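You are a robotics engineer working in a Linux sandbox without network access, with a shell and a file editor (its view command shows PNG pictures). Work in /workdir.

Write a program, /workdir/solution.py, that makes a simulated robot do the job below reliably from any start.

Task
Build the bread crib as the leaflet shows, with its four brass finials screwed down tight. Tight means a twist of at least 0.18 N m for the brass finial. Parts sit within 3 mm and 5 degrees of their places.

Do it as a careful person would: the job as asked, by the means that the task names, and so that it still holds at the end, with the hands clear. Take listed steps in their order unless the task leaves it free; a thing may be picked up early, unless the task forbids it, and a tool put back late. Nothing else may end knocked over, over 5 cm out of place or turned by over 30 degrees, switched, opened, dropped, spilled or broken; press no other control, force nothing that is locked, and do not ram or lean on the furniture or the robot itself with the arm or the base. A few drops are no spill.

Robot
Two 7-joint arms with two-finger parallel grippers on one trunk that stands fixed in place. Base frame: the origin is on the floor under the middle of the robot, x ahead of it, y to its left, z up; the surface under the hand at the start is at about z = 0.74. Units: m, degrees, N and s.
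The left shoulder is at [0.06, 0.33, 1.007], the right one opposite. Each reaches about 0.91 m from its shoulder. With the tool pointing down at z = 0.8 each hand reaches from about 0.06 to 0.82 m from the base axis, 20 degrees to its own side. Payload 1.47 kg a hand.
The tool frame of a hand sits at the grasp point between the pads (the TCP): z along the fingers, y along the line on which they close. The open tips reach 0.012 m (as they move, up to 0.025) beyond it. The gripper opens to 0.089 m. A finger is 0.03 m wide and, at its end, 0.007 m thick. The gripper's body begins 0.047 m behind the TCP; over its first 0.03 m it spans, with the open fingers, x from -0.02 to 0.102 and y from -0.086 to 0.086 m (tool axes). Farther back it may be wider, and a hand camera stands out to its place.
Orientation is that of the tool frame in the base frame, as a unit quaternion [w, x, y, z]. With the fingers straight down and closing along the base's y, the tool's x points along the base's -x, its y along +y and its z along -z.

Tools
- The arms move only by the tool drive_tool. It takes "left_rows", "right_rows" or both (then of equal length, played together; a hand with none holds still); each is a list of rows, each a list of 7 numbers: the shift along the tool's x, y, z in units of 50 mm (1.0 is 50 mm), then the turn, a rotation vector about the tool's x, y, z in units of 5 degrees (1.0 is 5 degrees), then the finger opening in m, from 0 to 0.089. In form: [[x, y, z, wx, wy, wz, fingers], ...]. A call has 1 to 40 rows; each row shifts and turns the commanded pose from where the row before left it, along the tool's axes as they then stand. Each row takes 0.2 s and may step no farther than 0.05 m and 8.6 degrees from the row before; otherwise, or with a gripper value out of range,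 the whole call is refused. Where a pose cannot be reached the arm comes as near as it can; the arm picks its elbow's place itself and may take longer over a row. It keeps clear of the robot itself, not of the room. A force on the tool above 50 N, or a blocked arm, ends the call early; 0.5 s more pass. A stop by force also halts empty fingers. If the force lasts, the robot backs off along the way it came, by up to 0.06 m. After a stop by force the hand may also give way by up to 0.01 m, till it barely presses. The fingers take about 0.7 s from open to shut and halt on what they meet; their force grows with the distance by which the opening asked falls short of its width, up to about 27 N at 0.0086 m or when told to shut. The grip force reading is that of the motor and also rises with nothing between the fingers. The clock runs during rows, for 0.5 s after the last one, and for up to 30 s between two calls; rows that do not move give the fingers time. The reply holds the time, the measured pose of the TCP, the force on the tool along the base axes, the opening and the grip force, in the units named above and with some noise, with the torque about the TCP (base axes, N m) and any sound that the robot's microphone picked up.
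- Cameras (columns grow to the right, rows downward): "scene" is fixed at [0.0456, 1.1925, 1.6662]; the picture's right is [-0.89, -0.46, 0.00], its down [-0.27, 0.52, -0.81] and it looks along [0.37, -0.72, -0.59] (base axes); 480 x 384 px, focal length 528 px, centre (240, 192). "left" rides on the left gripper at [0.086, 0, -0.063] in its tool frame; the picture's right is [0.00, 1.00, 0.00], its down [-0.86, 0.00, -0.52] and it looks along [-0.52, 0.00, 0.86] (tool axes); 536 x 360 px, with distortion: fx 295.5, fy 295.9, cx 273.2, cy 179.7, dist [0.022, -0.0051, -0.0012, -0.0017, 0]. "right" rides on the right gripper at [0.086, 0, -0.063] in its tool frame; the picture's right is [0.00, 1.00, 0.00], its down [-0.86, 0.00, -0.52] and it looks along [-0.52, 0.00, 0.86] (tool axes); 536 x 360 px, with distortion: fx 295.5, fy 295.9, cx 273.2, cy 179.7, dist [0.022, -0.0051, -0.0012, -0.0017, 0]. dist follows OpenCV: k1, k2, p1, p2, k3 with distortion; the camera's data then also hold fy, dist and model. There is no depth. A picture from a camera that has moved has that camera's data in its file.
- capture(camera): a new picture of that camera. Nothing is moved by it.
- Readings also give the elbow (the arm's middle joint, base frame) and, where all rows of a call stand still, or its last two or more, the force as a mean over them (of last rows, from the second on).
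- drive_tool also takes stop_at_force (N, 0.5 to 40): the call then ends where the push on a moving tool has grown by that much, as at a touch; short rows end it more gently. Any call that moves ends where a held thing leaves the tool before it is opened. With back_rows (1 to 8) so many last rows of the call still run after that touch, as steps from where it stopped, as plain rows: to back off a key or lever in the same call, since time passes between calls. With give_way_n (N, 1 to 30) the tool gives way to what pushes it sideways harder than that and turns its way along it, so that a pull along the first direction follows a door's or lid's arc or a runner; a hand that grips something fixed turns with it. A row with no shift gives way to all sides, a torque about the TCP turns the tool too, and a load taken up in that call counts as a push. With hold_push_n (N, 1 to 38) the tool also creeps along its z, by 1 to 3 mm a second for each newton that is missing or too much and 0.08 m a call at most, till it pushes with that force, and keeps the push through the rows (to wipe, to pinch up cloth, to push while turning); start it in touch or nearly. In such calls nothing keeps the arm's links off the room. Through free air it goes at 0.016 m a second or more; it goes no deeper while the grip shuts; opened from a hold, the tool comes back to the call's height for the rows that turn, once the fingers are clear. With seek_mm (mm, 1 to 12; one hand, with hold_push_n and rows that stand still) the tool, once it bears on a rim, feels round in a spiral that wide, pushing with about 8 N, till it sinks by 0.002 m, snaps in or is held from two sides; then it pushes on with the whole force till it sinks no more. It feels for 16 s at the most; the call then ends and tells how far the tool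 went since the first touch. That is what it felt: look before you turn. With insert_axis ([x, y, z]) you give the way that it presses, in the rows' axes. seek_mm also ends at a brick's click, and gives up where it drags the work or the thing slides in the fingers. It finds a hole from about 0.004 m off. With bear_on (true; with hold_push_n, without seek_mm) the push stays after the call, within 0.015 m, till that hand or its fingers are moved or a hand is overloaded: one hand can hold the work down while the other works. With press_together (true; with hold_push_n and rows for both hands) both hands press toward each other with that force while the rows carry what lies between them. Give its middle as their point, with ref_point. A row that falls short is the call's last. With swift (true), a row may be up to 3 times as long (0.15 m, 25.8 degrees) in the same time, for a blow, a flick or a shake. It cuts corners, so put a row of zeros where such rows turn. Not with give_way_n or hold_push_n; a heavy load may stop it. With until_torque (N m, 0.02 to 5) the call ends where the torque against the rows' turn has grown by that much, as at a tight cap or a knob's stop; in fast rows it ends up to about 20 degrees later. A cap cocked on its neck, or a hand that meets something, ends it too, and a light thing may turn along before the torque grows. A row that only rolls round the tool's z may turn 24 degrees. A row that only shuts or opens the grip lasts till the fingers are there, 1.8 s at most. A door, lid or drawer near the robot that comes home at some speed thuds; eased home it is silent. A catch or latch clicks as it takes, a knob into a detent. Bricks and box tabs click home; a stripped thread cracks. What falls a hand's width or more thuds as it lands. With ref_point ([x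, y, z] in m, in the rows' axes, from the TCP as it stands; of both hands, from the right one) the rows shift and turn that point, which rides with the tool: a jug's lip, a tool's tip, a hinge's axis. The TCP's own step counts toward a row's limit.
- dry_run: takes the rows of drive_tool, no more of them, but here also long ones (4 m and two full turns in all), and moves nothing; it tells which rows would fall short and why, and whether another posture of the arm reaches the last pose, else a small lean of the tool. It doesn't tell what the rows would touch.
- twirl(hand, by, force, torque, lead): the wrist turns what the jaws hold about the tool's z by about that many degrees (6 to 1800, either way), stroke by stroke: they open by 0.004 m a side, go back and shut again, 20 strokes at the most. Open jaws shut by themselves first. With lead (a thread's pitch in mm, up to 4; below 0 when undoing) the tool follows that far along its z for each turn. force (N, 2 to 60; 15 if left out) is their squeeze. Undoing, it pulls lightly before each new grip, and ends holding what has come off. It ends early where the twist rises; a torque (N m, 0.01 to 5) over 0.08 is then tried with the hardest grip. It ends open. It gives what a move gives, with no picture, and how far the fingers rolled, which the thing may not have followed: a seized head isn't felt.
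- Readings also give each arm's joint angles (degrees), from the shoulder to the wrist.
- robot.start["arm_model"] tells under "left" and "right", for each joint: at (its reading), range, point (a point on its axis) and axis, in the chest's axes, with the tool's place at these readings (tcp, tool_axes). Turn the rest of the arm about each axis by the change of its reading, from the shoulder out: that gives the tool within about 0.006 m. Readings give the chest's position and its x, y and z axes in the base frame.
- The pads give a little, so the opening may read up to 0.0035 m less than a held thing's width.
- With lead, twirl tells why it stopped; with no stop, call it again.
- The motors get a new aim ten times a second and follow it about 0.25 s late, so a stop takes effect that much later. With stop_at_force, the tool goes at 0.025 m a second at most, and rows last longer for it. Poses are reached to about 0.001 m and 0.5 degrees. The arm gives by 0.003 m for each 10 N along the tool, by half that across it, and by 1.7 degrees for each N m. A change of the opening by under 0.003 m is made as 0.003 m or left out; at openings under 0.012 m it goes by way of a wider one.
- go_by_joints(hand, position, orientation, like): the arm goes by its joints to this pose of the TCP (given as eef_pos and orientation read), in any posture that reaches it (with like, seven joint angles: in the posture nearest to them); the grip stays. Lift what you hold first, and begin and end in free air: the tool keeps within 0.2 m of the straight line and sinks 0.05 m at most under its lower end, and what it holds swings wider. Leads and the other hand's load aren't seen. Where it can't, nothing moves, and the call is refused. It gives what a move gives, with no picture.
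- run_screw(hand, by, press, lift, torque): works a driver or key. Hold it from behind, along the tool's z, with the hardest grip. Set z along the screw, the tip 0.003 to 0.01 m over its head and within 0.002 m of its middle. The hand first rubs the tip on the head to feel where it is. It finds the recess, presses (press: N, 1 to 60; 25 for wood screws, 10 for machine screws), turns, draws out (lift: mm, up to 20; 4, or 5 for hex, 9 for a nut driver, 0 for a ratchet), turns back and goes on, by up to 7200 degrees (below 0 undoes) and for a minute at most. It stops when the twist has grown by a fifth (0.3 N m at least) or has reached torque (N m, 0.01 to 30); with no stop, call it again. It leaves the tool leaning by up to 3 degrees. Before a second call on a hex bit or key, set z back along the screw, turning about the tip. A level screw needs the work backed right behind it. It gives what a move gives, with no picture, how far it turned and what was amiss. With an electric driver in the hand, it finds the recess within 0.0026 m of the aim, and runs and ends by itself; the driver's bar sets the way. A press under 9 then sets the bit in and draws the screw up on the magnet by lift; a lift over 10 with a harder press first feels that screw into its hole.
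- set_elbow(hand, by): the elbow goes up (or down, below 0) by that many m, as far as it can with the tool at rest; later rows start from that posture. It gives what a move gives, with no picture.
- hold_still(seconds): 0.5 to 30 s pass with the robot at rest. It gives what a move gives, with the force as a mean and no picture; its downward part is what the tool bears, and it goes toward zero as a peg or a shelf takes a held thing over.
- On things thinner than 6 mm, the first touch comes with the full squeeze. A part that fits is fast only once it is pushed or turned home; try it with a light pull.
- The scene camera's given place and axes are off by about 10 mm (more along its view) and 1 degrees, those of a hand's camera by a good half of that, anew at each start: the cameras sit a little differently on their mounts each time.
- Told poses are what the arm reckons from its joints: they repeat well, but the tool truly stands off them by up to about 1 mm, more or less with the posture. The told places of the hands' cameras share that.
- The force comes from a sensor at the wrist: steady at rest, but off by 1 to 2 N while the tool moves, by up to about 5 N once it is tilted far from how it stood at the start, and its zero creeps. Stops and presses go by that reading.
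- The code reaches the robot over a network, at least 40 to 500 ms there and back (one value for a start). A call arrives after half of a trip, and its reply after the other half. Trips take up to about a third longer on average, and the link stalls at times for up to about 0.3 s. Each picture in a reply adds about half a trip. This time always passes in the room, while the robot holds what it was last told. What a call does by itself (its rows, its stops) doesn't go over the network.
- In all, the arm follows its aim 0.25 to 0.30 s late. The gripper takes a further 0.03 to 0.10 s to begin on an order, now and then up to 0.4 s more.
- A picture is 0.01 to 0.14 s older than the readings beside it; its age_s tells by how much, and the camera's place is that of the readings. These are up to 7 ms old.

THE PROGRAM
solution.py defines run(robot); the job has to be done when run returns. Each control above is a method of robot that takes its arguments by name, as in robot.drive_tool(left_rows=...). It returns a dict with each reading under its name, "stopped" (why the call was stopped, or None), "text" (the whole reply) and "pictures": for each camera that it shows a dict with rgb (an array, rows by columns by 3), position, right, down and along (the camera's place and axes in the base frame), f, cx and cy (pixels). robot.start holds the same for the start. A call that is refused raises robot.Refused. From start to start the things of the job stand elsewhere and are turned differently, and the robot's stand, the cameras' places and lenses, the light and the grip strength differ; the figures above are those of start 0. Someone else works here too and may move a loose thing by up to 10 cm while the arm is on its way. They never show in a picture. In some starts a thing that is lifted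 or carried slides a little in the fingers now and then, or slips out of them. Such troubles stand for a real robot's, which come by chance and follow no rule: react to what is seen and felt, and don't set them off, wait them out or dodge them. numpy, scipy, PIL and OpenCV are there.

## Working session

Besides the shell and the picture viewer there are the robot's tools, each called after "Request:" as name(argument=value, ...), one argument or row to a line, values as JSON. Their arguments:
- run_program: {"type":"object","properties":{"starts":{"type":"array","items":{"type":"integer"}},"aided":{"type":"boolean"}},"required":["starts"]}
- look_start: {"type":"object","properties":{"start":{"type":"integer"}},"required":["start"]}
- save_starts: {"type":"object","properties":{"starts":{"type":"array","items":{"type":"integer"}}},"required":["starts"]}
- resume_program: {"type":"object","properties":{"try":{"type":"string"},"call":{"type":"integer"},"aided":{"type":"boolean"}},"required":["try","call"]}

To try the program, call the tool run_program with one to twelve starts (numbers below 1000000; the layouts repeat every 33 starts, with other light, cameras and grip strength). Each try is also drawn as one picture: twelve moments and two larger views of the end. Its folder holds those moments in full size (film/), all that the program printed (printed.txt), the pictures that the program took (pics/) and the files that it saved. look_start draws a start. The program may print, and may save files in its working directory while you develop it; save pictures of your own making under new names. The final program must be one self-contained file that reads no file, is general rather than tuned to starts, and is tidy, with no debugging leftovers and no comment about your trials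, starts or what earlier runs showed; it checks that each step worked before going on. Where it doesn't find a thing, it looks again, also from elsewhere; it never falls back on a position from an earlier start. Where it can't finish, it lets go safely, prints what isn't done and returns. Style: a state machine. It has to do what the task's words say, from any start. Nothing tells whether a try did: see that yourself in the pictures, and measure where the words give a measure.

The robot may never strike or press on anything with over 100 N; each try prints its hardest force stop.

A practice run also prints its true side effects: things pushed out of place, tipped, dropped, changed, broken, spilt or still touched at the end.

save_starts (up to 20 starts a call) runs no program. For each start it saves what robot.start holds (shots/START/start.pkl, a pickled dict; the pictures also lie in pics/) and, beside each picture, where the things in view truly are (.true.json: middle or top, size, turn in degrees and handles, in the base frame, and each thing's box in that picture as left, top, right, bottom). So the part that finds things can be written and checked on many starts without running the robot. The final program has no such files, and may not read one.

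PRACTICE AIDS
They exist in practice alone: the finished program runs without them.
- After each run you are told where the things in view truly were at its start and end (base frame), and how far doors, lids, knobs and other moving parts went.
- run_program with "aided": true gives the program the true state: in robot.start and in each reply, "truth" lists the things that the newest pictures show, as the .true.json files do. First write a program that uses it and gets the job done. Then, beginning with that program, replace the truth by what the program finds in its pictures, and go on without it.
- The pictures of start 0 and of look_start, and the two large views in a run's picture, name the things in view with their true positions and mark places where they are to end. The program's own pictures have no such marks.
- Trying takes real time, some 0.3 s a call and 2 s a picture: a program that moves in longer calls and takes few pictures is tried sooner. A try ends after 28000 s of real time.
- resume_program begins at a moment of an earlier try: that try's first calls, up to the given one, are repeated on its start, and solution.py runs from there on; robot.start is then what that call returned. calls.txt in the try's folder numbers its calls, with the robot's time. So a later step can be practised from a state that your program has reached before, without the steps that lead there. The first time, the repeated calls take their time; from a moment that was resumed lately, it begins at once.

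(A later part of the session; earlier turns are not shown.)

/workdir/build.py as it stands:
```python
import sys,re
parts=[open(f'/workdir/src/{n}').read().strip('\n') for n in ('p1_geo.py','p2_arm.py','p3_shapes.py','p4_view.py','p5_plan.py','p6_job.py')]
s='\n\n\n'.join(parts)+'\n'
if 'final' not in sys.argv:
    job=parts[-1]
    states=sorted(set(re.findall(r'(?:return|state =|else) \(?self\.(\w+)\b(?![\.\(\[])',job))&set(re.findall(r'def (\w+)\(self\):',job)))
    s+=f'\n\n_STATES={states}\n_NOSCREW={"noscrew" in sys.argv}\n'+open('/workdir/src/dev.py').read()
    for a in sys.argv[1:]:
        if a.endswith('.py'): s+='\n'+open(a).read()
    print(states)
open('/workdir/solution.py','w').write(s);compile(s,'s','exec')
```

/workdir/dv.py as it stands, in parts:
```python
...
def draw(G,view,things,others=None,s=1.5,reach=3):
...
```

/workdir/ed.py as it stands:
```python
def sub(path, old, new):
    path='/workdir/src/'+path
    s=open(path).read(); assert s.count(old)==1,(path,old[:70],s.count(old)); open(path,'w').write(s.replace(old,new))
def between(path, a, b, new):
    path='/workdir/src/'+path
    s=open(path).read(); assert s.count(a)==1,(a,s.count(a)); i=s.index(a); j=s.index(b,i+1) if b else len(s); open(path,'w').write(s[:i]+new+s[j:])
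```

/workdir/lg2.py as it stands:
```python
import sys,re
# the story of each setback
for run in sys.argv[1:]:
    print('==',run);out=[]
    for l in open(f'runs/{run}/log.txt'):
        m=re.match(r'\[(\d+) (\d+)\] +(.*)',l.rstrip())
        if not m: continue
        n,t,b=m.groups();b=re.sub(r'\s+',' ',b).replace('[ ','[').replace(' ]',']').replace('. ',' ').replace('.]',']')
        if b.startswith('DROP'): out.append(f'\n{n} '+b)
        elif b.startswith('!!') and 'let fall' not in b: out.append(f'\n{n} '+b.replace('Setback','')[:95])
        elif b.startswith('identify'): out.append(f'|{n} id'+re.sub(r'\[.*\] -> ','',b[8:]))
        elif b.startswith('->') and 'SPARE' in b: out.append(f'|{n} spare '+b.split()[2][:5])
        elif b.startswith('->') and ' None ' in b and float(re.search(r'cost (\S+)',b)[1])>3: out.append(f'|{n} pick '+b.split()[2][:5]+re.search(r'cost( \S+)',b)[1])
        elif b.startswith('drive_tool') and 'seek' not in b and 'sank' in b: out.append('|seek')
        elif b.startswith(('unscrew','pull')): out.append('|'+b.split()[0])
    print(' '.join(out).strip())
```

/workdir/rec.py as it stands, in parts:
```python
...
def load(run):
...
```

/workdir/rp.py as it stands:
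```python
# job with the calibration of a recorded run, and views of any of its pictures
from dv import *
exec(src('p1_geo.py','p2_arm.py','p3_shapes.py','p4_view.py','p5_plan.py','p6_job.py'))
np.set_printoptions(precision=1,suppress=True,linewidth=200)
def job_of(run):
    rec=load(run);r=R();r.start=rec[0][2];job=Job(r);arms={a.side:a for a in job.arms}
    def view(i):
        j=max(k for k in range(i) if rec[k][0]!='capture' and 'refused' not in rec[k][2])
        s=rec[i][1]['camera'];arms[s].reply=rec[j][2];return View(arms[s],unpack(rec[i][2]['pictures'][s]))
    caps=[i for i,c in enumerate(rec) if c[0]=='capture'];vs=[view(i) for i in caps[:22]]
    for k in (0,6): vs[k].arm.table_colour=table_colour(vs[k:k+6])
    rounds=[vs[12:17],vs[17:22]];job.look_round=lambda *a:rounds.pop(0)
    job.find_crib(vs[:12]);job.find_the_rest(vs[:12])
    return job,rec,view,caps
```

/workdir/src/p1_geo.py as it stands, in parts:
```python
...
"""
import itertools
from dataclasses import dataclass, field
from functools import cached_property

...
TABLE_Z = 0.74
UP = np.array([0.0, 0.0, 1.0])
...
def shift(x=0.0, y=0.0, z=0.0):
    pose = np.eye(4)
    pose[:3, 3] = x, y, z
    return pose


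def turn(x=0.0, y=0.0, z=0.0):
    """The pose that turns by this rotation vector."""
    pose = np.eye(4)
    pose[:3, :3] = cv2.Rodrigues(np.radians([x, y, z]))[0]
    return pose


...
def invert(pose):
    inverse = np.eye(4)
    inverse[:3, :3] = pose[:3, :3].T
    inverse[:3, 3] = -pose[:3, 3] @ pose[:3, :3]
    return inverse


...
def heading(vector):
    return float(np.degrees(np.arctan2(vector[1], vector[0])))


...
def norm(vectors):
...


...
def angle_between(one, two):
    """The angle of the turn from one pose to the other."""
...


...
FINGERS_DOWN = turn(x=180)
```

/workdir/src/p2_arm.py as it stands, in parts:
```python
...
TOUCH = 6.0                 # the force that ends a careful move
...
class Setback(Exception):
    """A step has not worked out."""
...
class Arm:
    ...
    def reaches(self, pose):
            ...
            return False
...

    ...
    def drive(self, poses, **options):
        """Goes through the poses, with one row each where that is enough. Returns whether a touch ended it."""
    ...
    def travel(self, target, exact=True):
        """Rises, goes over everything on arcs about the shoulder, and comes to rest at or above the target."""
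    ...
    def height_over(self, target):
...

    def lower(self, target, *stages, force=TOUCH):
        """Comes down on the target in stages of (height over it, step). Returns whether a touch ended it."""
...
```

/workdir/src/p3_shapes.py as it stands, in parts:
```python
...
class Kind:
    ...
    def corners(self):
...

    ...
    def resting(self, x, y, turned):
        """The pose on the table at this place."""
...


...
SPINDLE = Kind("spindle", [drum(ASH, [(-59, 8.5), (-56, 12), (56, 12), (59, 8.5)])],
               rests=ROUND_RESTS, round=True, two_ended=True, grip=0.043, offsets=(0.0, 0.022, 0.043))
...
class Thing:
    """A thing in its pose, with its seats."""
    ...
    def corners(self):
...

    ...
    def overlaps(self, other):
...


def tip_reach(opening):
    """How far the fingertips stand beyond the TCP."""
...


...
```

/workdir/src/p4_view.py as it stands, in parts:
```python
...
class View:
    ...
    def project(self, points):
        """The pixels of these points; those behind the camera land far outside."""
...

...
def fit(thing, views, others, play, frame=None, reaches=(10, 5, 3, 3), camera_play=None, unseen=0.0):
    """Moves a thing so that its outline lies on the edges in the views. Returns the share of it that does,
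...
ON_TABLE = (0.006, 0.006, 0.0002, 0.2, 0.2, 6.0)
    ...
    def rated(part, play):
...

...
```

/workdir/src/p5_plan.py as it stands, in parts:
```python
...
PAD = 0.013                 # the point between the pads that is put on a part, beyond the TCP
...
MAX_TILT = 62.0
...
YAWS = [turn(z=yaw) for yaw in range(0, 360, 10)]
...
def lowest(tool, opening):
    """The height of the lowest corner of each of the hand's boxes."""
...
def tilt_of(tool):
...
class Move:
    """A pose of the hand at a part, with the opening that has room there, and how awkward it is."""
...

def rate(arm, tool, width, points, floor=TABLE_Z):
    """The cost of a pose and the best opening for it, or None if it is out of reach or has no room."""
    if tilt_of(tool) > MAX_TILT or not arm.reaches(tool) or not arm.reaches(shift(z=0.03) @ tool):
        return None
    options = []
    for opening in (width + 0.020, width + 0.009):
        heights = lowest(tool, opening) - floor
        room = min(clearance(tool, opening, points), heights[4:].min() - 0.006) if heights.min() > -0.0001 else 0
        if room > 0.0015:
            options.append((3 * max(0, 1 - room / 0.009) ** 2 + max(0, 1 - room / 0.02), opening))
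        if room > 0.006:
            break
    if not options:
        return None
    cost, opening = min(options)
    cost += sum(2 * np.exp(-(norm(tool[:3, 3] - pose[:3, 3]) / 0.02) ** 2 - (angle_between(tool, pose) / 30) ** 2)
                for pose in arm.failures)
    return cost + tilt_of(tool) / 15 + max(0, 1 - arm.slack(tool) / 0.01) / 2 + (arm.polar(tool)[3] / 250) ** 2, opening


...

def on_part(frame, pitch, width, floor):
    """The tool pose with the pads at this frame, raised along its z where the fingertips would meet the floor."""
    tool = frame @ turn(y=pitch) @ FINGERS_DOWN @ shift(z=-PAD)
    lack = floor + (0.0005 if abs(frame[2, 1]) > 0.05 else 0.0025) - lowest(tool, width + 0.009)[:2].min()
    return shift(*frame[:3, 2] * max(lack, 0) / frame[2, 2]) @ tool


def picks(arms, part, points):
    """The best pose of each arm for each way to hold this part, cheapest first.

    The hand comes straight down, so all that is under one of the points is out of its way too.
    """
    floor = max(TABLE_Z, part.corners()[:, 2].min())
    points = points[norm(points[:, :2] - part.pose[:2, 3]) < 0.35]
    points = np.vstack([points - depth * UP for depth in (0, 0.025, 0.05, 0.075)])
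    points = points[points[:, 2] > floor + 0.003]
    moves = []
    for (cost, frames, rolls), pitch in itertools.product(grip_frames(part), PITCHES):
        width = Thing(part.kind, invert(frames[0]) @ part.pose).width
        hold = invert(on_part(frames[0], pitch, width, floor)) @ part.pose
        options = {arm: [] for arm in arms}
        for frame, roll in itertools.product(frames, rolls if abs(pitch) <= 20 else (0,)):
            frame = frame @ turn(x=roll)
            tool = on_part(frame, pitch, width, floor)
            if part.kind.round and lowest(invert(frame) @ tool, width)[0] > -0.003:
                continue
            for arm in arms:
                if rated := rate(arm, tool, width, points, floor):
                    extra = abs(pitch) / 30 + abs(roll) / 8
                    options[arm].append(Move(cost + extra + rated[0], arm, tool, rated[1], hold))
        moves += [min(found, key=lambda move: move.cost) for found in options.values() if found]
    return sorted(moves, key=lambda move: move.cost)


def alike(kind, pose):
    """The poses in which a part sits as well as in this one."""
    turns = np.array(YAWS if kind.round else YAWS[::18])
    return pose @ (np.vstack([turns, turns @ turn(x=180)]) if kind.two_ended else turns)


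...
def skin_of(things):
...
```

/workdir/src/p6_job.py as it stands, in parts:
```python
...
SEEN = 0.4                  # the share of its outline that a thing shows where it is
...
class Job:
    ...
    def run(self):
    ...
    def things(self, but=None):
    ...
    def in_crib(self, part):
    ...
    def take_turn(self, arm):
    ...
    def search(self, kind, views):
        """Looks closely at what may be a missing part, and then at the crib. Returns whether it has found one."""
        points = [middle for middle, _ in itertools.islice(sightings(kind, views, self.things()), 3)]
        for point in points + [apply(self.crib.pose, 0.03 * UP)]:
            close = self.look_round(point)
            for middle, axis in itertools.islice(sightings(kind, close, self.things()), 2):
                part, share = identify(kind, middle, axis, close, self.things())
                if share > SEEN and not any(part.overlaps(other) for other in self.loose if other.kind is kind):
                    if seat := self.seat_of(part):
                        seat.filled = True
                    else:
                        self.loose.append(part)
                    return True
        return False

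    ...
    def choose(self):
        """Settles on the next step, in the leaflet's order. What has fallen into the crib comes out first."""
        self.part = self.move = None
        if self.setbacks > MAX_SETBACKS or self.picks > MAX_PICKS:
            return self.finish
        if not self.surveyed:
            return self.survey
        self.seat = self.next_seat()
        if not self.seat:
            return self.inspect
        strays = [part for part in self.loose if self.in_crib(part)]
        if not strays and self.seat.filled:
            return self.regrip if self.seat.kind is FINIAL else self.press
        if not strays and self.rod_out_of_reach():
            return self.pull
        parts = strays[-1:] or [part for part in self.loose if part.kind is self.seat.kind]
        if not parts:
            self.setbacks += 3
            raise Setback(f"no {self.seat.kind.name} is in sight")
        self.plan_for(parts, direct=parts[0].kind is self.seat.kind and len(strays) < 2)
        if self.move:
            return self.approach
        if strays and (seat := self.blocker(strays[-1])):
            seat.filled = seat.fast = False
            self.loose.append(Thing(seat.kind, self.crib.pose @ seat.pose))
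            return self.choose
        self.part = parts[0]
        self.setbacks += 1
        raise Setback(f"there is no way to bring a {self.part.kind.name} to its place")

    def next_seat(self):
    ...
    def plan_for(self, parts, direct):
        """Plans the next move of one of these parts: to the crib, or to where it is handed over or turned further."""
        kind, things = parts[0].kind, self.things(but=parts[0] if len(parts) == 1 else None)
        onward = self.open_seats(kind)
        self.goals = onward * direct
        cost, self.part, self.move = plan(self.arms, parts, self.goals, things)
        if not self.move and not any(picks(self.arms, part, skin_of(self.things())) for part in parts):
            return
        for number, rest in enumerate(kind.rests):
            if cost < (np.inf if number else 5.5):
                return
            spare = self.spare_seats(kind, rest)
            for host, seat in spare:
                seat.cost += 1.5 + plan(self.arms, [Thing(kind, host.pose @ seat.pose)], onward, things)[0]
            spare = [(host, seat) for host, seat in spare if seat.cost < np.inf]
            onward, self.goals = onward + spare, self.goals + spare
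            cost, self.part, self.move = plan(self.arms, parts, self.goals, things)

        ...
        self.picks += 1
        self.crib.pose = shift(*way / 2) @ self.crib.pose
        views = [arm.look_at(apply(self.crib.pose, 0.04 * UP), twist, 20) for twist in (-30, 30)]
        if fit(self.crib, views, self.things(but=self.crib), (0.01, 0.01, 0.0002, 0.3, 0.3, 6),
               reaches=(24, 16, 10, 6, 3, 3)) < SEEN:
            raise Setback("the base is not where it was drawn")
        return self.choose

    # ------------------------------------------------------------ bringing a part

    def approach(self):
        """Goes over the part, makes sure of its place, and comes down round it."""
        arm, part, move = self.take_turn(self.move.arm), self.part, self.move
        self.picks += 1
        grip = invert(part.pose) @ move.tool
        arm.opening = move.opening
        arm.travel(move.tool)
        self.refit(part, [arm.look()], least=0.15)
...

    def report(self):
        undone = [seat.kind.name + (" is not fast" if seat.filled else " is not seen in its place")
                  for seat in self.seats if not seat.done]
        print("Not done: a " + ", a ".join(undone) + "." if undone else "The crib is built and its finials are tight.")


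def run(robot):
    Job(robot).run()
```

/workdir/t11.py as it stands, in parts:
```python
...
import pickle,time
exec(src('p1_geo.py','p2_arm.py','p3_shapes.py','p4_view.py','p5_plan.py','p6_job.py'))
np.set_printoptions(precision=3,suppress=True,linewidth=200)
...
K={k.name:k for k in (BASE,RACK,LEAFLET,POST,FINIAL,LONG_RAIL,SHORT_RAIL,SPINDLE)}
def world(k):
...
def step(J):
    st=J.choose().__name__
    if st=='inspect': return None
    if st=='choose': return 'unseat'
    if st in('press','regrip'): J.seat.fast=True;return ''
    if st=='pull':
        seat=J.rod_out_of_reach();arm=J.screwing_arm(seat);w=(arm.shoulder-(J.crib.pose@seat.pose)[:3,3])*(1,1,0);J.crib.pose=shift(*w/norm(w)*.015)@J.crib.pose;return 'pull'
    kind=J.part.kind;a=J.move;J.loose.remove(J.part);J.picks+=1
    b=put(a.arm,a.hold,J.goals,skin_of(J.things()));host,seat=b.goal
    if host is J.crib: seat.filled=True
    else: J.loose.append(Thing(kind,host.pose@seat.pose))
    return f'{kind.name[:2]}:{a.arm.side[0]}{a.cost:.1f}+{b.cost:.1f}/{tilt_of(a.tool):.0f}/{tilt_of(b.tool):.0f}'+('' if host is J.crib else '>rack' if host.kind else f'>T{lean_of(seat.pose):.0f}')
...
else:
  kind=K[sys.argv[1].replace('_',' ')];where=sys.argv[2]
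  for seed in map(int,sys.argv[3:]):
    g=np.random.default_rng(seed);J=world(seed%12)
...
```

```bash
cd /workdir; sleep 120; cut -c1-170 a.txt b.txt; ps aux | grep t11 | head
```

```text
spindle
0 6 [0.536 0.068] lean90 STUCK there is no way to bring a spindle to its place [1s]
1 3 [0.464 0.191] lean90 sp:r5.1+3.6/45/45 [11s]
2 6 [0.63  0.183] lean90 sp:l3.7+6.0/30/60>rack [11s]
3 6 [0.376 0.005] lean90 sp:l3.6+4.9/30/60 [5s]
4 5 [ 0.612 -0.067] lean90 sp:r4.7+4.4/30/60 [7s]
5 5 [0.357 0.055] lean90 STUCK there is no way to bring a spindle to its place [2s]
6 3 [ 0.482 -0.072] lean90 sp:r5.2+3.7/45/45 [10s]
7 7 [0.495 0.326] lean90 sp:l3.7+6.0/30/60>rack [6s]
8 5 [0.47  0.086] lean90 sp:l5.3+4.4/45/46 [7s]
9 3 [ 0.63  -0.054] lean90 sp:r0.9+9.3/0/0>T90 sp:l3.7+4.3/30/60 [42s]
10 6 [0.383 0.247] lean90 sp:l3.7+4.6/30/60 [5s]
11 1 [0.55  0.122] lean90 sp:r3.6+4.3/30/60 po:l2.6+2.4/10/10>T0 [23s]
finial
0 19 [0.536 0.068] lean180 fi:l3.6+17.6/30/60>T90 fi:l3.7+7.6/30/60>T0 [65s]
1 17 [ 0.416 -0.127] lean180 fi:r2.4+3.6/10/10>T0 fi:l6.9+15.8/60/30>T90 fi:r3.6+8.0/30/60>T0 [78s]
2 19 [0.602 0.1  ] lean180 fi:l2.6+25.1/20/20>T180 fi:l3.6+18.1/30/60>T90 fi:l3.8+7.9/30/60>T0 [169s]
3 19 [0.383 0.143] lean90 fi:r4.5+13.9/23/20>T90 fi:l3.6+7.5/30/60>T0 [35s]
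4 18 [0.48  0.142] lean90 STUCK there is no way to bring a finial to its place [4s]
5 18 [0.597 0.196] lean90 fi:l3.6+7.7/30/60>T0 [22s]
6 17 [ 0.581 -0.155] lean90 fi:r2.0+3.7/10/10>T0 fi:r6.3+13.4/24/10>T90 fi:l3.6+7.7/30/60>T0 [43s]
7 19 [0.686 0.122] lean180 fi:l3.6+24.3/10/10>T180 fi:r6.9+15.3/60/30>T90 fi:l3.6+7.6/30/60>T0 [112s]
8 18 [0.651 0.234] lean180 fi:r1.9+3.9/10/10>T0 fi:l4.7+18.1/30/60>T90 fi:r3.6+8.0/30/60>T0 [105s]
post
0 11 [0.615 0.261] lean90 po:l3.6+6.4/30/60>T0 [3s]
1 9 [ 0.461 -0.179] lean90 po:l3.7+4.4/30/60 [5s]
2 11 [0.394 0.161] lean90 po:r3.7+4.5/30/60 [3s]
3 11 [ 0.579 -0.034] lean90 po:r3.6+4.6/30/60 [4s]
4 10 [0.478 0.167] lean90 po:r3.7+4.6/30/60 [4s]
5 10 [ 0.562 -0.04 ] lean90 po:r3.6+4.8/30/60 [3s]
6 9 [ 0.482 -0.072] lean90 po:r5.1+3.6/45/45 [5s]
7 11 [0.457 0.035] lean90 po:l3.6+4.4/30/60 [3s]
8 10 [0.47  0.086] lean90 po:l7.4+3.2/45/44 [5s]
9 9 [ 0.63  -0.054] lean90 po:r7.1+9.7/22/0>T90 po:l3.6+4.7/30/60 [16s]
10 11 [0.383 0.247] lean90 po:r0.5+9.7/0/0>T90 po:r3.6+4.7/30/60 [15s]
11 8 [0.565 0.098] lean90 po:r3.8+4.6/30/60 po:r3.2+5.4/20/20>T0 [8s]
long_rail
0 13 [0.334 0.253] lean90 lo:l6.2+13.3/45/45>T90 lo:l6.5+2.4/60/30 [23s]
1 12 [0.497 0.165] lean90 lo:r7.8+14.4/30/60>T90 lo:r6.5+2.4/60/30 [26s]
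2 13 [0.618 0.167] lean90 lo:l5.6+5.7/45/45 [9s]
3 13 [0.662 0.139] lean90 lo:l5.8+13.3/45/45>T90 lo:l6.5+2.4/60/30 [20s]
4 13 [ 0.378 -0.066] lean90 lo:r5.6+20.2/10/10>T90 lo:l5.0+13.5/45/45>T90 lo:l6.5+2.4/60/30 [48s]
5 13 [0.514 0.257] lean180 lo:l4.4+19.5/0/0>T180 lo:l3.5+14.6/30/60>T90 lo:r6.8+2.4/60/30 [54s]
6 12 [0.7   0.117] lean90 lo:l5.5+0.4/17/0 lo:l6.3+13.3/45/45>T90 lo:r6.5+2.4/60/30 [33s]
7 13 [ 0.475 -0.001] lean90 lo:r6.1+13.3/45/45>T90 lo:r6.5+2.4/60/30 [22s]
8 13 [0.356 0.277] lean90 lo:l5.0+14.5/30/60>T90 lo:r6.6+2.4/60/30 [20s]
9 12 [0.486 0.185] lean90 lo:l6.6+2.3/60/30 [11s]
10 13 [0.418 0.232] lean90 lo:r5.4+13.5/45/45>T90 lo:r6.6+2.4/60/30 [16s]
11 12 [0.786 0.006] lean90 STUCK there is no way to bring a long rail to its place [1s]
lean
0 6 [0.286 0.126] lean106 sp:r1.8+9.4/16/0>T90 sp:l5.1+4.4/45/45 [37s]
1 3 [0.577 0.019] lean107 sp:r1.7+9.1/17/0>T90 sp:r3.6+5.2/30/60 [28s]
2 6 [ 0.493 -0.004] lean105 STUCK there is no way to bring a spindle to its place [23s]
3 6 [0.505 0.177] lean106 sp:l4.9+8.9/14/60>T0 [7s]
4 5 [0.521 0.162] lean104 sp:r5.0+4.3/44/60 [6s]
5 5 [0.393 0.191] lean105 sp:r1.6+9.3/15/0>T90 sp:r3.5+4.5/30/60 [24s]
6 3 [ 0.479 -0.102] lean103 sp:l6.0+3.4/58/45 [9s]
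7 7 [0.652 0.293] lean103 STUCK there is no way to bring a spindle to its place [25s]
8 5 [0.483 0.119] lean107 sp:l4.8+4.8/47/61 [7s]
9 3 [0.387 0.085] lean104 sp:r4.6+4.2/44/60 [9s]
10 6 [0.463 0.013] lean103 sp:r6.4+8.8/43/60>T0 [7s]
11 1 [ 0.706 -0.141] lean106 sp:r1.8+9.1/16/0>T90 po:l1.8+2.4/10/10>T0 sp:r3.5+5.9/30/60 [59s]
agent     4837  0.0  0.0   4320  2668 ?        S    00:39   0:00 grep t11
```

```bash
cd /workdir; pkill -f t11.py; cat > e.py <<'E'
from ed import *
sub('p5_plan.py','''def rate(arm, tool, width, points, floor=TABLE_Z):
    """The cost of a pose and the best opening for it, or None if it is out of reach or has no room."""
    if tilt_of(tool) > MAX_TILT or not arm.reaches(tool) or not arm.reaches(shift(z=0.03) @ tool):
        return None
    options = []
    for opening in (width + 0.020, width + 0.009):
''','''def rate(arm, tool, width, points, floor=TABLE_Z):
    """The cost of a pose and the best opening round this width, or None if it is out of reach or has no room."""
    if tilt_of(tool) > MAX_TILT or not arm.reaches(tool) or not arm.reaches(shift(z=0.03) @ tool):
        return None
    options = []
    for opening in (width + 0.020, width + 0.009) if width else (0,):
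''')
sub('p5_plan.py','''    cost += sum(2 * np.exp(-(norm(tool[:3, 3] - pose[:3, 3]) / 0.02) ** 2 - (angle_between(tool, pose) / 30) ** 2)
                for pose in arm.failures)
''','''    cost += sum(2 * np.exp(-(norm(tool[:3, 3] - pose[:3, 3]) / 0.02) ** 2 - (angle_between(tool, pose) / 30) ** 2)
                for pose in arm.failures) ** 2 / 2
''') if 0 else None
sub('p5_plan.py','''def picks(arms, part, points):
    """The best pose of each arm for each way to hold this part, cheapest first.

    The hand comes straight down, so all that is under one of the points is out of its way too.
    """
    floor = max(TABLE_Z, part.corners()[:, 2].min())
    points = points[norm(points[:, :2] - part.pose[:2, 3]) < 0.35]
    points = np.vstack([points - depth * UP for depth in (0, 0.025, 0.05, 0.075)])
    points = points[points[:, 2] > floor + 0.003]
    moves = []
''','''def surroundings(part, points):
    """The height that a part rests at, and what a hand that comes straight down to it has to keep clear of."""
    floor = max(TABLE_Z, part.corners()[:, 2].min())
    points = points[norm(points[:, :2] - part.pose[:2, 3]) < 0.35]
    points = np.vstack([points - depth * UP for depth in (0, 0.025, 0.05, 0.075)])
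    return floor, points[points[:, 2] > floor + 0.003]


def picks(arms, part, points):
    """The best pose of each arm for each way to hold this part, cheapest first."""
    floor, points = surroundings(part, points)
    moves = []
''')
sub('p5_plan.py','''def alike(kind, pose):''','''def pushes(arms, part, along, length, points):
    """Yields the poses from which the shut fingertips can push a part so far in this direction."""
    skin, middle = part.skin(), part.pose[:3, 3]
    floor, points = surroundings(part, points)
    lane = skin[np.abs(np.cross(skin - middle, along)[:, 2]) < 0.008]
    rear = lane[(lane @ along).argmin()]
    start = shift(*middle + along * ((rear - middle) @ along - 0.018)) @ turn(z=heading(along))
    swept = np.vstack([points - along * gone for gone in np.arange(0, length + 0.001, 0.01)] + [skin])
    swept = swept[np.unique(np.round(swept / 0.004), axis=0, return_index=True)[1]]
    for yaw, pitch, roll in itertools.product(YAWS[::9], (0, 20, -20, 38, -38), (0, 15, -15, 30, -30)):
        tool = start @ yaw @ turn(roll, pitch) @ FINGERS_DOWN @ shift(z=-tip_reach(0))
        tool = shift(z=max(floor + 0.002, rear[2] - 0.012) - lowest(tool, 0)[0]) @ tool
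        for arm in arms:
            if arm.reaches(shift(*along * length) @ tool) and (rated := rate(arm, tool, 0, swept, floor)):
                yield Move(rated[0], arm, tool, 0, invert(tool) @ part.pose)


def way_out(arms, part, points):
    """The best (move, way) that pushes a hemmed-in part to where it can be picked, or None."""
    solid, skin, options = KDTree(points[points[:, 2] > part.corners()[:, 2].min() + 0.003]), part.skin(), []
    least = min(solid.query(skin)[0].min() - 0.001, 0.004)
    for side, slant in itertools.product(range(0, 360, 90), (0, 10, -10, 22, -22)):
        along = turn(z=heading(part.pose[:3, part.kind.long_axis]) + side + slant)[:3, 0]
        for length in (0.03, 0.05, 0.08, 0.12):
            moved = Thing(part.kind, shift(*along * length) @ part.pose)
            path = skin + along * np.arange(0.005, length + 0.001, 0.005)[:, None, None]
            if solid.query(path)[0].min() < least or not (moves := list(pushes(arms, part, along, length, points))):
                break
            move, then = min(moves, key=lambda move: move.cost), picks(arms, moved, skin_of([moved], points))
            options.append((move.cost + (then[0].cost if then else 20) + 20 * length + abs(slant) / 15,
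                            move, along * length))
    return min(options, key=lambda option: option[0])[1:] if options else None


def alike(kind, pose):''')
sub('p5_plan.py','skin_of([moved], points)','np.vstack([moved.skin(), points])')
sub('p6_job.py','''        self.part = parts[0]
        self.setbacks += 1
        raise Setback(f"there is no way to bring a {self.part.kind.name} to its place")
''','''        self.part = parts[-1]
        return self.shove
''')
sub('p6_job.py','''    # ------------------------------------------------------------ bringing a part
''','''    def shove(self):
        """Pushes a part that the hand has no room to take out into the open."""
        part = self.part
        self.setbacks += 1
        if not (found := way_out(self.arms, part, skin_of(self.things(but=part)))):
            raise Setback(f"there is no way to bring a {part.kind.name} to its place")
        self.move, way = found
        arm = self.take_turn(self.move.arm)
        arm.opening = 0
        arm.travel(self.move.tool)
        if arm.lower(self.move.tool, (0.008, 0.005), (0, 0.002)) and arm.height_over(self.move.tool) > 0.003:
            raise Setback(f"something is in the way at the {part.kind.name}")
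        arm.drive([shift(*way * share) @ arm.aim for share in np.linspace(0.05, 1, 20)], stop_at_force=TOUCH)
        return self.recover

    # ------------------------------------------------------------ bringing a part
''')
s=open('t11.py').read()
s=s.replace("""    if st=='choose': return 'unseat'
""","""    if st=='choose': return '>unseat'
    if st=='shove':
        t0=time.process_time();f=way_out(J.arms,J.part,skin_of(J.things(but=J.part)))
        if not f: raise Setback('no way')
        J.part.pose=shift(*f[1])@J.part.pose
        if not J.in_crib(J.part) and J.part.corners()[:,2].min()<.745 and J.part.kind.round and abs(J.part.pose[2,2])<.9: J.part.pose=J.part.kind.resting(*J.part.pose[:2,3],turn(z=heading(J.part.pose[:3,2]))@turn(y=90))
        return f'>shove{norm(f[1])*1000:.0f}/{f[0].cost:.1f}/{tilt_of(f[0].tool):.0f}[{time.process_time()-t0:.0f}s]'
""")
s=s.replace("""else:
  kind=K[sys""","""elif sys.argv[1]=='real':
  for k,n,pose in [(9,0,shift(.6648,.1284,.763)@turn(z=-108)@turn(y=72)),(23,7,shift(.4693,.2526,.746)@turn(z=145)@turn(y=90))]:
    J=world(k)
    for s in sorted(J.seats[:8],key=lambda s:norm((J.crib.pose@s.pose-pose)[:2,3]))[:n]: s.filled=True
    sp=[p for p in J.loose if p.kind is SPINDLE];sp.sort(key=lambda p:-p.pose[1,3]-.1*p.pose[0,3])
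    for p in sp[:n+1]: J.loose.remove(p)
    J.loose.append(Thing(SPINDLE,pose));out=[]
    try:
        while any(q.kind is SPINDLE for q in J.loose) and len(out)<30 and (s:=step(J)) is not None: out.append(s)
    except Setback as e: out.append('STUCK '+str(e))
    print(k,*out)
else:
  kind=K[sys""")
open('t11.py','w').write(s)
E
python e.py; (python t11.py real; python t11.py spindle lean 2 7) > a.txt 2>&1 & (python t11.py spindle near 0 5; python t11.py finial near 4;python t11.py long_rail near 11) > b.txt 2>&1; wait; cut -c1-250 a.txt b.txt
```

```text
9 >shove50/4.3/20[18s] sp:l0.5+-0.2/0/0 sp:l0.5+-0.1/0/0 sp:l0.5+-0.0/0/0 sp:l0.5+0.0/0/0 sp:l0.5+0.0/0/0 sp:l0.5+0.2/0/0 sp:l0.5+0.2/0/0 sp:l4.9+9.2/30/60>T0 sp:l0.4+0.2/0/0
Traceback (most recent call last):
  File "/workdir/t11.py", line 37, in <module>
    J=world(k)
  File "/workdir/t11.py", line 10, in world
    T=[Thing(K[n],p) for n,p in W[k]];J.crib=T[0];J.crib.seats=J.seats;J.fixtures={LEAFLET:T[1],RACK:T[2]}
                                ~^^^
KeyError: 23
2 6 [ 0.493 -0.004] lean105 STUCK no way [23s]
7 7 [0.652 0.293] lean103 STUCK no way [24s]

    rest=turn(z=g.uniform(0,360))@(turn(x=180) if os.environ.get('HEAD') else kind.rests[g.integers(1,len(kind.rests))])
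SyntaxError: invalid syntax
0 6 [0.536 0.068] lean90 >shove80/2.3/25[6s] sp:l3.6+11.6/12/10>T90 sp:l5.1+4.4/45/45 [37s]
5 5 [0.357 0.055] lean90 >shove50/2.4/20[7s] sp:l3.6+6.1/30/60>rack [13s]
4 18 [0.48  0.142] lean90 >shove50/4.5/25[31s] fi:l5.8+12.9/22/0>T90 fi:l3.6+7.9/30/60>T0 [58s]
11 12 [0.786 0.006] lean90 >shove50/3.0/36[25s] lo:l5.5+13.7/45/45>T90 lo:l6.6+2.5/60/30 [47s]
```

```bash
cd /workdir; cat > e.py <<'E'
from ed import *
between('p5_plan.py','def on_part(','def surroundings(','''def on_part(frame, pitch, width, floor, under):
    """The tool pose with the pads at this frame, raised along its z where the fingertips would meet the floor,
    or stand out beyond the part's underside."""
    grip = turn(y=pitch) @ FINGERS_DOWN @ shift(z=-PAD)
    lack = floor + (0.0005 if abs(frame[2, 1]) > 0.05 else 0.0025) - lowest(frame @ grip, width + 0.009)[:2].min()
    return frame @ shift(z=max(lack / frame[2, 2], under + 0.001 - lowest(grip, width + 0.009)[:2].min(), 0)) @ grip


''')
sub('p5_plan.py','''        width = Thing(part.kind, invert(frames[0]) @ part.pose).width
        hold = invert(on_part(frames[0], pitch, width, floor)) @ part.pose
''','''        framed = Thing(part.kind, invert(frames[0]) @ part.pose)
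        width, under = framed.width, framed.corners()[:, 2].min()
        hold = invert(on_part(frames[0], pitch, width, floor, under)) @ part.pose
''')
sub('p5_plan.py','tool = on_part(frame, pitch, width, floor)','tool = on_part(frame, pitch, width, floor, under)')
E
python e.py; python -c "
import pickle;print(sorted(pickle.load(open('worlds.pkl','rb'))))"; sed -i 's/,(23,7,shift(.4693,.2526,.746)@turn(z=145)@turn(y=90))//' t11.py; python t11.py spindle lean 2 7 12 13 14 15 16 17 18 19 > a.txt 2>&1 & python t11.py post lean $(seq 0 9) > b.txt 2>&1; wait; cut -c1-250 a.txt b.txt
```

```text
[0, 1, 2, 3, 4, 5, 6, 7, 8, 9, 10, 11]
2 6 [ 0.493 -0.004] lean105 sp:l2.6+10.9/5/10>T90 sp:r3.6+5.2/30/60 [31s]
7 7 [0.652 0.293] lean103 sp:l3.1+9.4/13/0>T90 sp:r3.5+4.5/30/60 [31s]
12 4 [0.334 0.062] lean106 sp:l1.6+9.1/16/0>T90 sp:l3.5+5.9/30/60 [36s]
13 7 [ 0.427 -0.113] lean112 sp:l4.1+10.4/12/10>T90 sp:l3.6+4.7/30/60 [26s]
14 1 [0.492 0.314] lean104 sp:l2.6+9.2/15/0>T90 sp:l3.6+6.0/30/60>rack [41s]
15 7 [ 0.505 -0.041] lean105 sp:l3.6+9.5/16/0>T90 sp:r3.5+4.6/30/60 [27s]
16 4 [ 0.34  -0.013] lean104 sp:r1.7+9.3/14/0>T90 sp:r3.5+4.3/30/60 [39s]
17 5 [0.364 0.088] lean107 sp:l1.9+9.2/17/0>T90 sp:r3.5+4.3/30/60 [29s]
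18 7 [ 0.488 -0.018] lean105 sp:l1.8+9.3/15/0>T90 sp:r3.6+4.3/30/60 [36s]
19 4 [0.693 0.124] lean104 sp:l1.2+10.1/4/10>T90 sp:r3.5+4.5/30/60 [32s]
0 11 [0.595 0.192] lean111 po:l1.9+11.4/21/0>T90 po:l3.6+6.4/30/60>T0 [15s]
1 9 [0.397 0.003] lean116 po:l2.8+9.3/26/0>T90 po:l3.6+4.7/30/60 [19s]
2 11 [0.496 0.293] lean116 po:l2.4+9.5/26/0>T90 po:r3.6+4.5/30/60 [14s]
3 11 [0.352 0.097] lean111 po:r2.1+9.6/21/0>T90 po:r3.6+4.6/30/60 [15s]
4 10 [ 0.491 -0.053] lean112 po:r5.1+4.6/52/60 [3s]
5 10 [ 0.413 -0.059] lean110 po:l5.1+4.5/50/60 [4s]
6 9 [0.493 0.09 ] lean109 po:l2.0+9.3/19/0>T90 po:r3.6+5.9/30/60 [18s]
7 11 [ 0.564 -0.026] lean110 po:l1.9+9.3/20/0>T90 po:l3.5+4.4/30/60 [18s]
8 10 [0.344 0.194] lean110 po:r2.1+9.6/20/1>T90 po:r3.6+6.3/30/60>T0 [24s]
9 9 [0.38  0.041] lean111 po:l2.1+9.5/21/0>T90 po:l3.9+4.7/30/60 [19s]
```

```bash
cd /workdir; diff -rq src bak/src_ctx6; python lg2.py 027_start10 | cut -c1-700 | head -14; grep -h identify runs/02[17]*/log.txt | awk '{print $4,$5,$6}' | grep -o '[0-9]\.[0-9][0-9]' | sort | cut -c1-3 | uniq -c
```

```text
Files src/p2_arm.py and bak/src_ctx6/p2_arm.py differ
Files src/p5_plan.py and bak/src_ctx6/p5_plan.py differ
Files src/p6_job.py and bak/src_ctx6/p6_job.py differ
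== 027_start10
70 DROP spindle 5 19 [666.3 497.6 1022.8] |112 id spindle 1.07 [694 575 746] lean 90 yaw 130 
132 DROP spindle 14 17 [545 207 1024.3] |172 id spindle 0.64 [544.4 176.4 770] lean 90 yaw -92 |172 pick spind 3.6 
205 DROP spindle 27 38 [557 152.3 1024.5] |247 id spindle 0.38 [525.1 113.4 769.9] lean 90 yaw -118 |247 id spindle 0.03 [494.7 100.6 821.8] lean 19 yaw 113 |261 id spindle 0.40 [525.5 113.2 769.9] lean 90 yaw -117 |261 id spindle 0.14 [503 89.5 813.6] lean 29 yaw 74 |273 id spindle 0.18 [303.1 -452.5 739.5] lean 90 yaw 0 |273 id spindle 0.08 [214.2 -536.4 745.9] lean 90 yaw 169 |285 id spindle 0.37 [525.4 113.8 769.9] lean 90 yaw -117 |285 id spindle 0.13 [535.8 151.4 812.5] lean 13 yaw 148 
291 !! carry ('stopped in row 11 (left hand): the held thing left the tool; the commanded pose is n |332 id spindle 0.39 [525.4 113.3 769.9] lean 90 yaw -117 |332 id spindle 0.90 [772 289.8 746] lean 90 yaw 153 |348 id spindle 0.38 [525.3 113.2 769.9] lean 90 yaw -117 |348 id spindle 0.08 [497.1 98.3 824.4] lean 30 yaw 103 |361 id spindle 0.22 [520 -450.1 731.7] lean 90 yaw -0 |361 id spindle 0.18 [319.1 -451.3 735.5] lean 90 yaw -0 |374 id spindle 0.23 [473.3 -451.2 734.6] lean 90 yaw -0 |374 id spindle 0.17 [403.9 -451.5 735.5] lean 90 yaw -0 |388 id spindle 0.37 [525.5 113.7 769.9] lean 90 yaw -117 |388 id spindle 0.08 [502.5 63.2 745.9] lean 90 yaw 63 |401 pick spind 3.6 |414 pick spind 
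440 !! choose ('no spindle is in sight') |481 id spindle 0.27 [525.5 112 770] lean 90 yaw -119 |481 id spindle 0.08 [501.2 63.9 745.9] lean 90 yaw 63 |492 id spindle 0.03 [377.5 -469.1 782.6] lean 37 yaw -150 |492 id spindle 0.03 [316.4 -505.4 794.1] lean 40 yaw 28 |503 id spindle 0.09 [980 -592.4 799.9] lean 60 yaw 163 |503 id spindle 0.05 [497.5 -461.9 776] lean 53 yaw -15 |516 id spindle 0.34 [525.8 114.4 770] lean 90 yaw -118 |516 id spindle 0.10 [537.4 152.3 807.8] lean 13 yaw 145 
516 !! choose ('no spindle is in sight') |555 id spindle 0.33 [525.6 113.7 769.9] lean 90 yaw -118 |555 id spindle 0.12 [520.6 137 808.9] lean 45 yaw -141 |571 id spindle 0.33 [525.9 114.3 769.9] lean 90 yaw -118 |571 id spindle 0.14 [530.8 148.7 819.3] lean 26 yaw -147 |583 id spindle 0.20 [483.2 -452.1 739.7] lean 90 yaw 0 |583 id spindle 0.14 [290.4 -452.4 739.3] lean 90 yaw -180 |596 id spindle 0.32 [526.2 114.1 770] lean 90 yaw -118 |596 id spindle 0.05 [528.1 145.5 813.1] lean 14 yaw 104 
596 !! choose ('no spindle is in sight') |637 id spindle 0.30 [525.3 112 769.9] lean 90 yaw -118 |637 id spindle 0.07 [495.3 96.5 820.3] lean 31 yaw 106 |649 id spindle 0.18 [319.6 -451.1 734.8] lean 90 yaw -0 |649 id spindle 0.18 [389.2 -449.8 731.6] lean 90 yaw 0 |660 id spindle 0.29 [665.1 -450.8 732.2] lean 90 yaw 0 |660 id spindle 0.22 [450.5 -450.7 732.5] lean 90 yaw -0 |673 id spindle 0.32 [525.4 113.3 769.9] lean 90 yaw -117 |673 id spindle 0.16 [544.2 157.4 803] lean 29 yaw 77 
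673 !! choose ('no spindle is in sight') |714 id spindle 0.34 [525.7 113.9 770] lean 90 yaw -117 |714 id spindle 0.04 [498.2 96.8 820.3] lean 23 yaw 117 |725 id spindle 0.08 [372.4 -468.8 784.3] lean 39 yaw -150 |725 id spindle 0.16 [411.5 -452.6 739.1] lean 90 yaw 0 |738 id spindle 0.23 [984.3 -473.7 786.5] lean 67 yaw 172 |738 id spindle 0.03 [437 -465.8 787.9] lean 36 yaw -28 |754 id spindle 0.36 [525.6 113.8 769.9] lean 90 yaw -118 |754 id spindle 0.11 [529.9 144 809.2] lean 17 yaw 102 
754 !! choose ('no spindle is in sight') |794 id spindle 0.33 [525.9 114.4 769.9] lean 90 yaw -118 |794 id spindle 0.05 [498 101.1 819.2] lean 27 yaw 112 |808 id spindle 0.33 [525.4 112.6 769.9] lean 90 yaw -118 |808 id spindle 0.16 [530.2 147.5 818] lean 27 yaw -149 |824 id spindle 0.31 [526.3 113.6 770] lean 90 yaw -117 |824 id spindle 0.05 [496.1 90.9 818.1] lean 20 yaw 128 |839 id spindle 0.36 [525.7 113.7 769.9] lean 90 yaw -118 |839 id spindle 0.13 [536.7 150.9 806.4] lean 13 yaw 138 
839 !! choose ('no spindle is in sight') |879 id spindle 0.34 [525.6 113.5 769.9] lean 90 yaw -118 |879 id spindle 0.02 [502.4 66.7 749.7] lean 71 yaw 63 |892 id spindle 0.18 [548.7 -452.7 737.9] lean 80 yaw -4 |892 id spindle 0.20 [442.6 -450.7 732.8] lean 90 yaw -0 |904 id spindle 0.20 [424.6 -449 730.4] lean 90 yaw -0 |904 id spindle 0.15 [337.8 -450.7 733.8] lean 90 yaw -0 |917 id spindle 0.35 [525.8 114.1 770] lean 90 yaw -118 |917 id spindle 0.17 [531.7 149.1 816.5] lean 25 yaw -140 
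917 !! choose ('no spindle is in sight') |957 id spindle 0.30 [525.7 114.1 769.9] lean 90 yaw -118 |957 id spindle 0.07 [517.7 142.8 822.6] lean 39 yaw -144 |968 id spindle 0.07 [380.6 -464.6 782.7] lean 45 yaw -160 |968 id spindle 0.16 [439.9 -452.7 739.8] lean 90 yaw 0 |981 id spindle 0.09 [1034.7 -612 773.1] lean 90 yaw 90 |981 id spindle 0.17 [605.8 -452.7 739.6] lean 90 yaw 0 |994 id spindle 0.34 [525.7 114.3 770] lean 90 yaw -117 |994 id spindle 0.09 [533.5 147.8 810.5] lean 14 yaw 126 
994 !! choose ('no spindle is in sight') |1033 id spindle 0.29 [525.6 114.2 769.9] lean 90 yaw -118 |1033 id spindle 0.09 [497.3 81.5 816.8] lean 14 yaw 138 |1048 id spindle 0.30 [526.3 114.4 769.9] lean 90 yaw -118 |1048 id spindle 0.13 [501.1 89.4 817.3] lean 27 yaw 74 |1060 id spindle 0.14 [336.6 -452.3 739.4] lean 90 yaw -0 |1060 id spindle 0.16 [447.3 -452.1 739.5] lean 90 yaw 0 |1076 id spindle 0.32 [525.9 113.9 769.9] lean 90 yaw -117 |1076 id spindle 0.08 [497.5 65.7 745.9] lean 90 yaw 61 
1076 !! choose ('no spindle is in sight') |1115 id spindle 0.35 [525.8 113.5 769.9] lean 90 yaw -118 |1115 id spindle 0.13 [520.9 141.1 811.8] lean 40 yaw -142 |1127 id spindle 0.20 [445.1 -450 731.7] lean 90 yaw -0 |1127 id spindle 0.26 [512 -450.4 732.3] lean 90 yaw -0 |1138 id spindle 0.24 [504.6 -451 733.6] lean 90 yaw 0 |1138 id spindle 0.29 [741 -451.5 734.4] lean 90 yaw 0 |1151 id spindle 0.34 [525.6 114.5 770] lean 90 yaw -117 |1151 id spindle 0.10 [532.5 147.2 810] lean 14 yaw 118 
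     24 0.0
     31 0.1
     16 0.2
     25 0.3
      2 0.4
      2 0.6
     15 0.7
     18 0.8
     16 0.9
     71 1.0
      1 1.2
```

```bash
cd /workdir; cat > e.py <<'E'
from rp import *
job,rec,view,caps=job_of('027_start10')
vs=[view(i) for i in caps if 237<=i<=247]
for i in caps:
    if 237<=i<=247:
        T=[t for t in truth_of(rec[i][2]) if 'spindle' in t['name']]
print([(np.array(t['centre'])*1000,t['tilt'],t['yaw']) for t in T])
for s in job.seats[:8]:
    s.filled=fit(Thing(SPINDLE,job.crib.pose@s.pose),vs,job.things(),ON_TABLE,reaches=(4,3))>0.5
print([s.filled for s in job.seats[:8]])
p=Thing(SPINDLE,shift(.5251,.1134,.7699)@turn(z=-118)@turn(y=90))
print(fit(p,vs,job.things(),ON_TABLE,reaches=(5,3,3)),p.pose[:3,3]*1000)
ims=[]
for v in vs:
    im=draw(globals(),v,[p],job.things(),s=2);c=(v.project(p.pose[:3,3])*2).astype(int);c=np.clip(c,220,[1072-220,720-220]);ims.append(im[c[1]-220:c[1]+220,c[0]-220:c[0]+220])
ims.append(ims[0]*0)
cv2.imwrite('view/a.png',np.vstack([np.hstack(ims[:3]),np.hstack(ims[3:6])]))
E
python e.py
```

```text
[]
[False, True, True, True, False, False, True, False]
0.30269451722862595 [525.  113.3 769.9]
```

View /workdir/view/a.png

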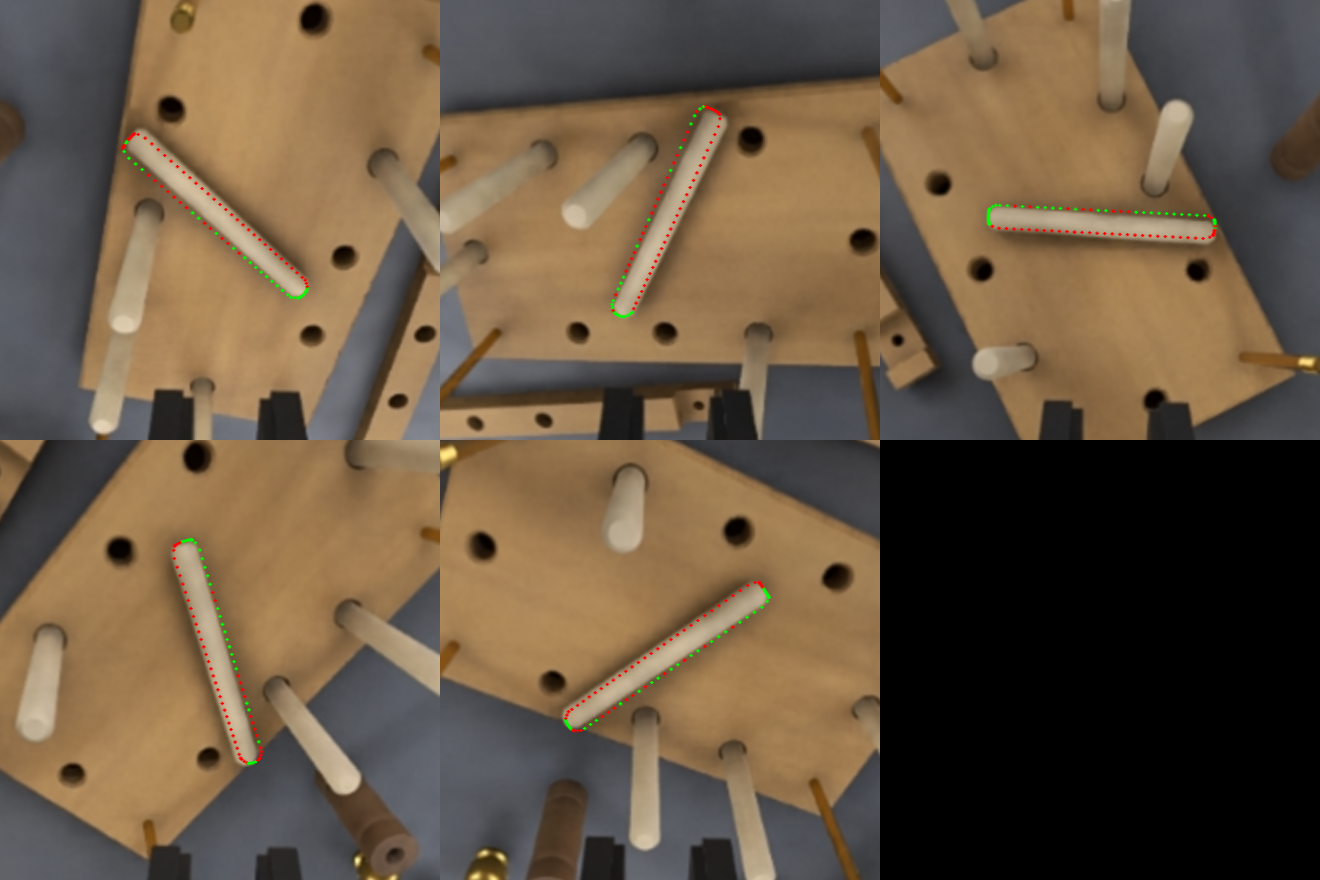

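```bash
cd /workdir; cat > e.py <<'E'
from ed import *
sub('p6_job.py','''                if share > SEEN and not any(part.overlaps(other) for other in self.loose if other.kind is kind):
''','''                least = SEEN / 2 if self.in_crib(part) else SEEN        # wood shows faintly against wood
                if share > least and not any(part.overlaps(other) for other in self.loose if other.kind is kind):
''')
sub('p6_job.py','if cost < (np.inf if number else 5.5):','if cost < 5.5 + 11 * number:')
between('p6_job.py','    def report(self):','def run(robot)','''    def report(self):
        undone = Counter(f"{seat.kind.name} {'not fast' if seat.filled else 'not seen in its place'}"
                         for seat in self.seats if not seat.done)
        if undone:
            print("Not done:", ", ".join(f"{count} x {what}" for what, count in undone.items()))
        else:
            print("The crib is built and its finials are tight.")


''')
sub('p1_geo.py','import itertools\n','import itertools\nfrom collections import Counter\n')
E
python e.py; python t11.py plain 0 1 2 3 4 5 > a.txt 2>&1 & python t11.py plain 6 7 8 9 10 11 > b.txt 2>&1; wait; cut -c1-200 a.txt b.txt; python build.py; awk 'length>120' src/p*.py
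```

```text
0 20 [27s]
1 22 lo:l6.0+0.4/17/0 fi:r2.4+3.9/10/10>T0 fi:l3.5+5.4/30/30>T0 [49s]
2 21 fi:r0.5+3.0/0/0>T0 [43s]
3 21 fi:r0.6+3.2/0/0>T0 [33s]
4 21 fi:r2.5+4.6/20/20>T0 [29s]
5 20 [31s]
6 23 lo:l6.1+1.1/20/10 sh:r7.0+3.6/23/20>T0 fi:r2.0+3.7/10/10>T0 fi:r2.9+4.7/20/20>T0 [89s]
7 21 sh:l6.8+0.3/22/0 fi:r3.5+5.1/30/30>T0 [40s]
8 22 fi:r0.5+3.2/0/0>T0 fi:r1.9+4.1/10/10>T0 [35s]
9 21 po:r3.9+2.5/30/30 lo:l6.5+0.3/22/0 sh:r4.8+1.8/23/20 fi:r0.7+3.2/0/0>T0 [52s]
10 22 sh:r7.0+1.8/26/20 fi:r0.5+3.2/0/0>T0 fi:r1.5+4.0/10/10>T0 [42s]
11 25 pull pull pull po:l1.8+2.4/10/10>T0 lo:l4.6+1.8/23/20 fi:l1.7+4.1/10/10>T0 [43s]
['align', 'approach', 'carry', 'choose', 'finish', 'grasp', 'insert', 'inspect', 'press', 'pull', 'recover', 'regrip', 'release', 'screw', 'shove', 'survey', 'tighten', 'unscrew']
        self.loose += [part for part in parts if fit(part, views, self.things() + parts, ON_TABLE, reaches=(4, 3)) > 0.5]
        """Grips the finial, turns it about its rod, lets go and turns back. Returns whether the twist ended the turn."""
```

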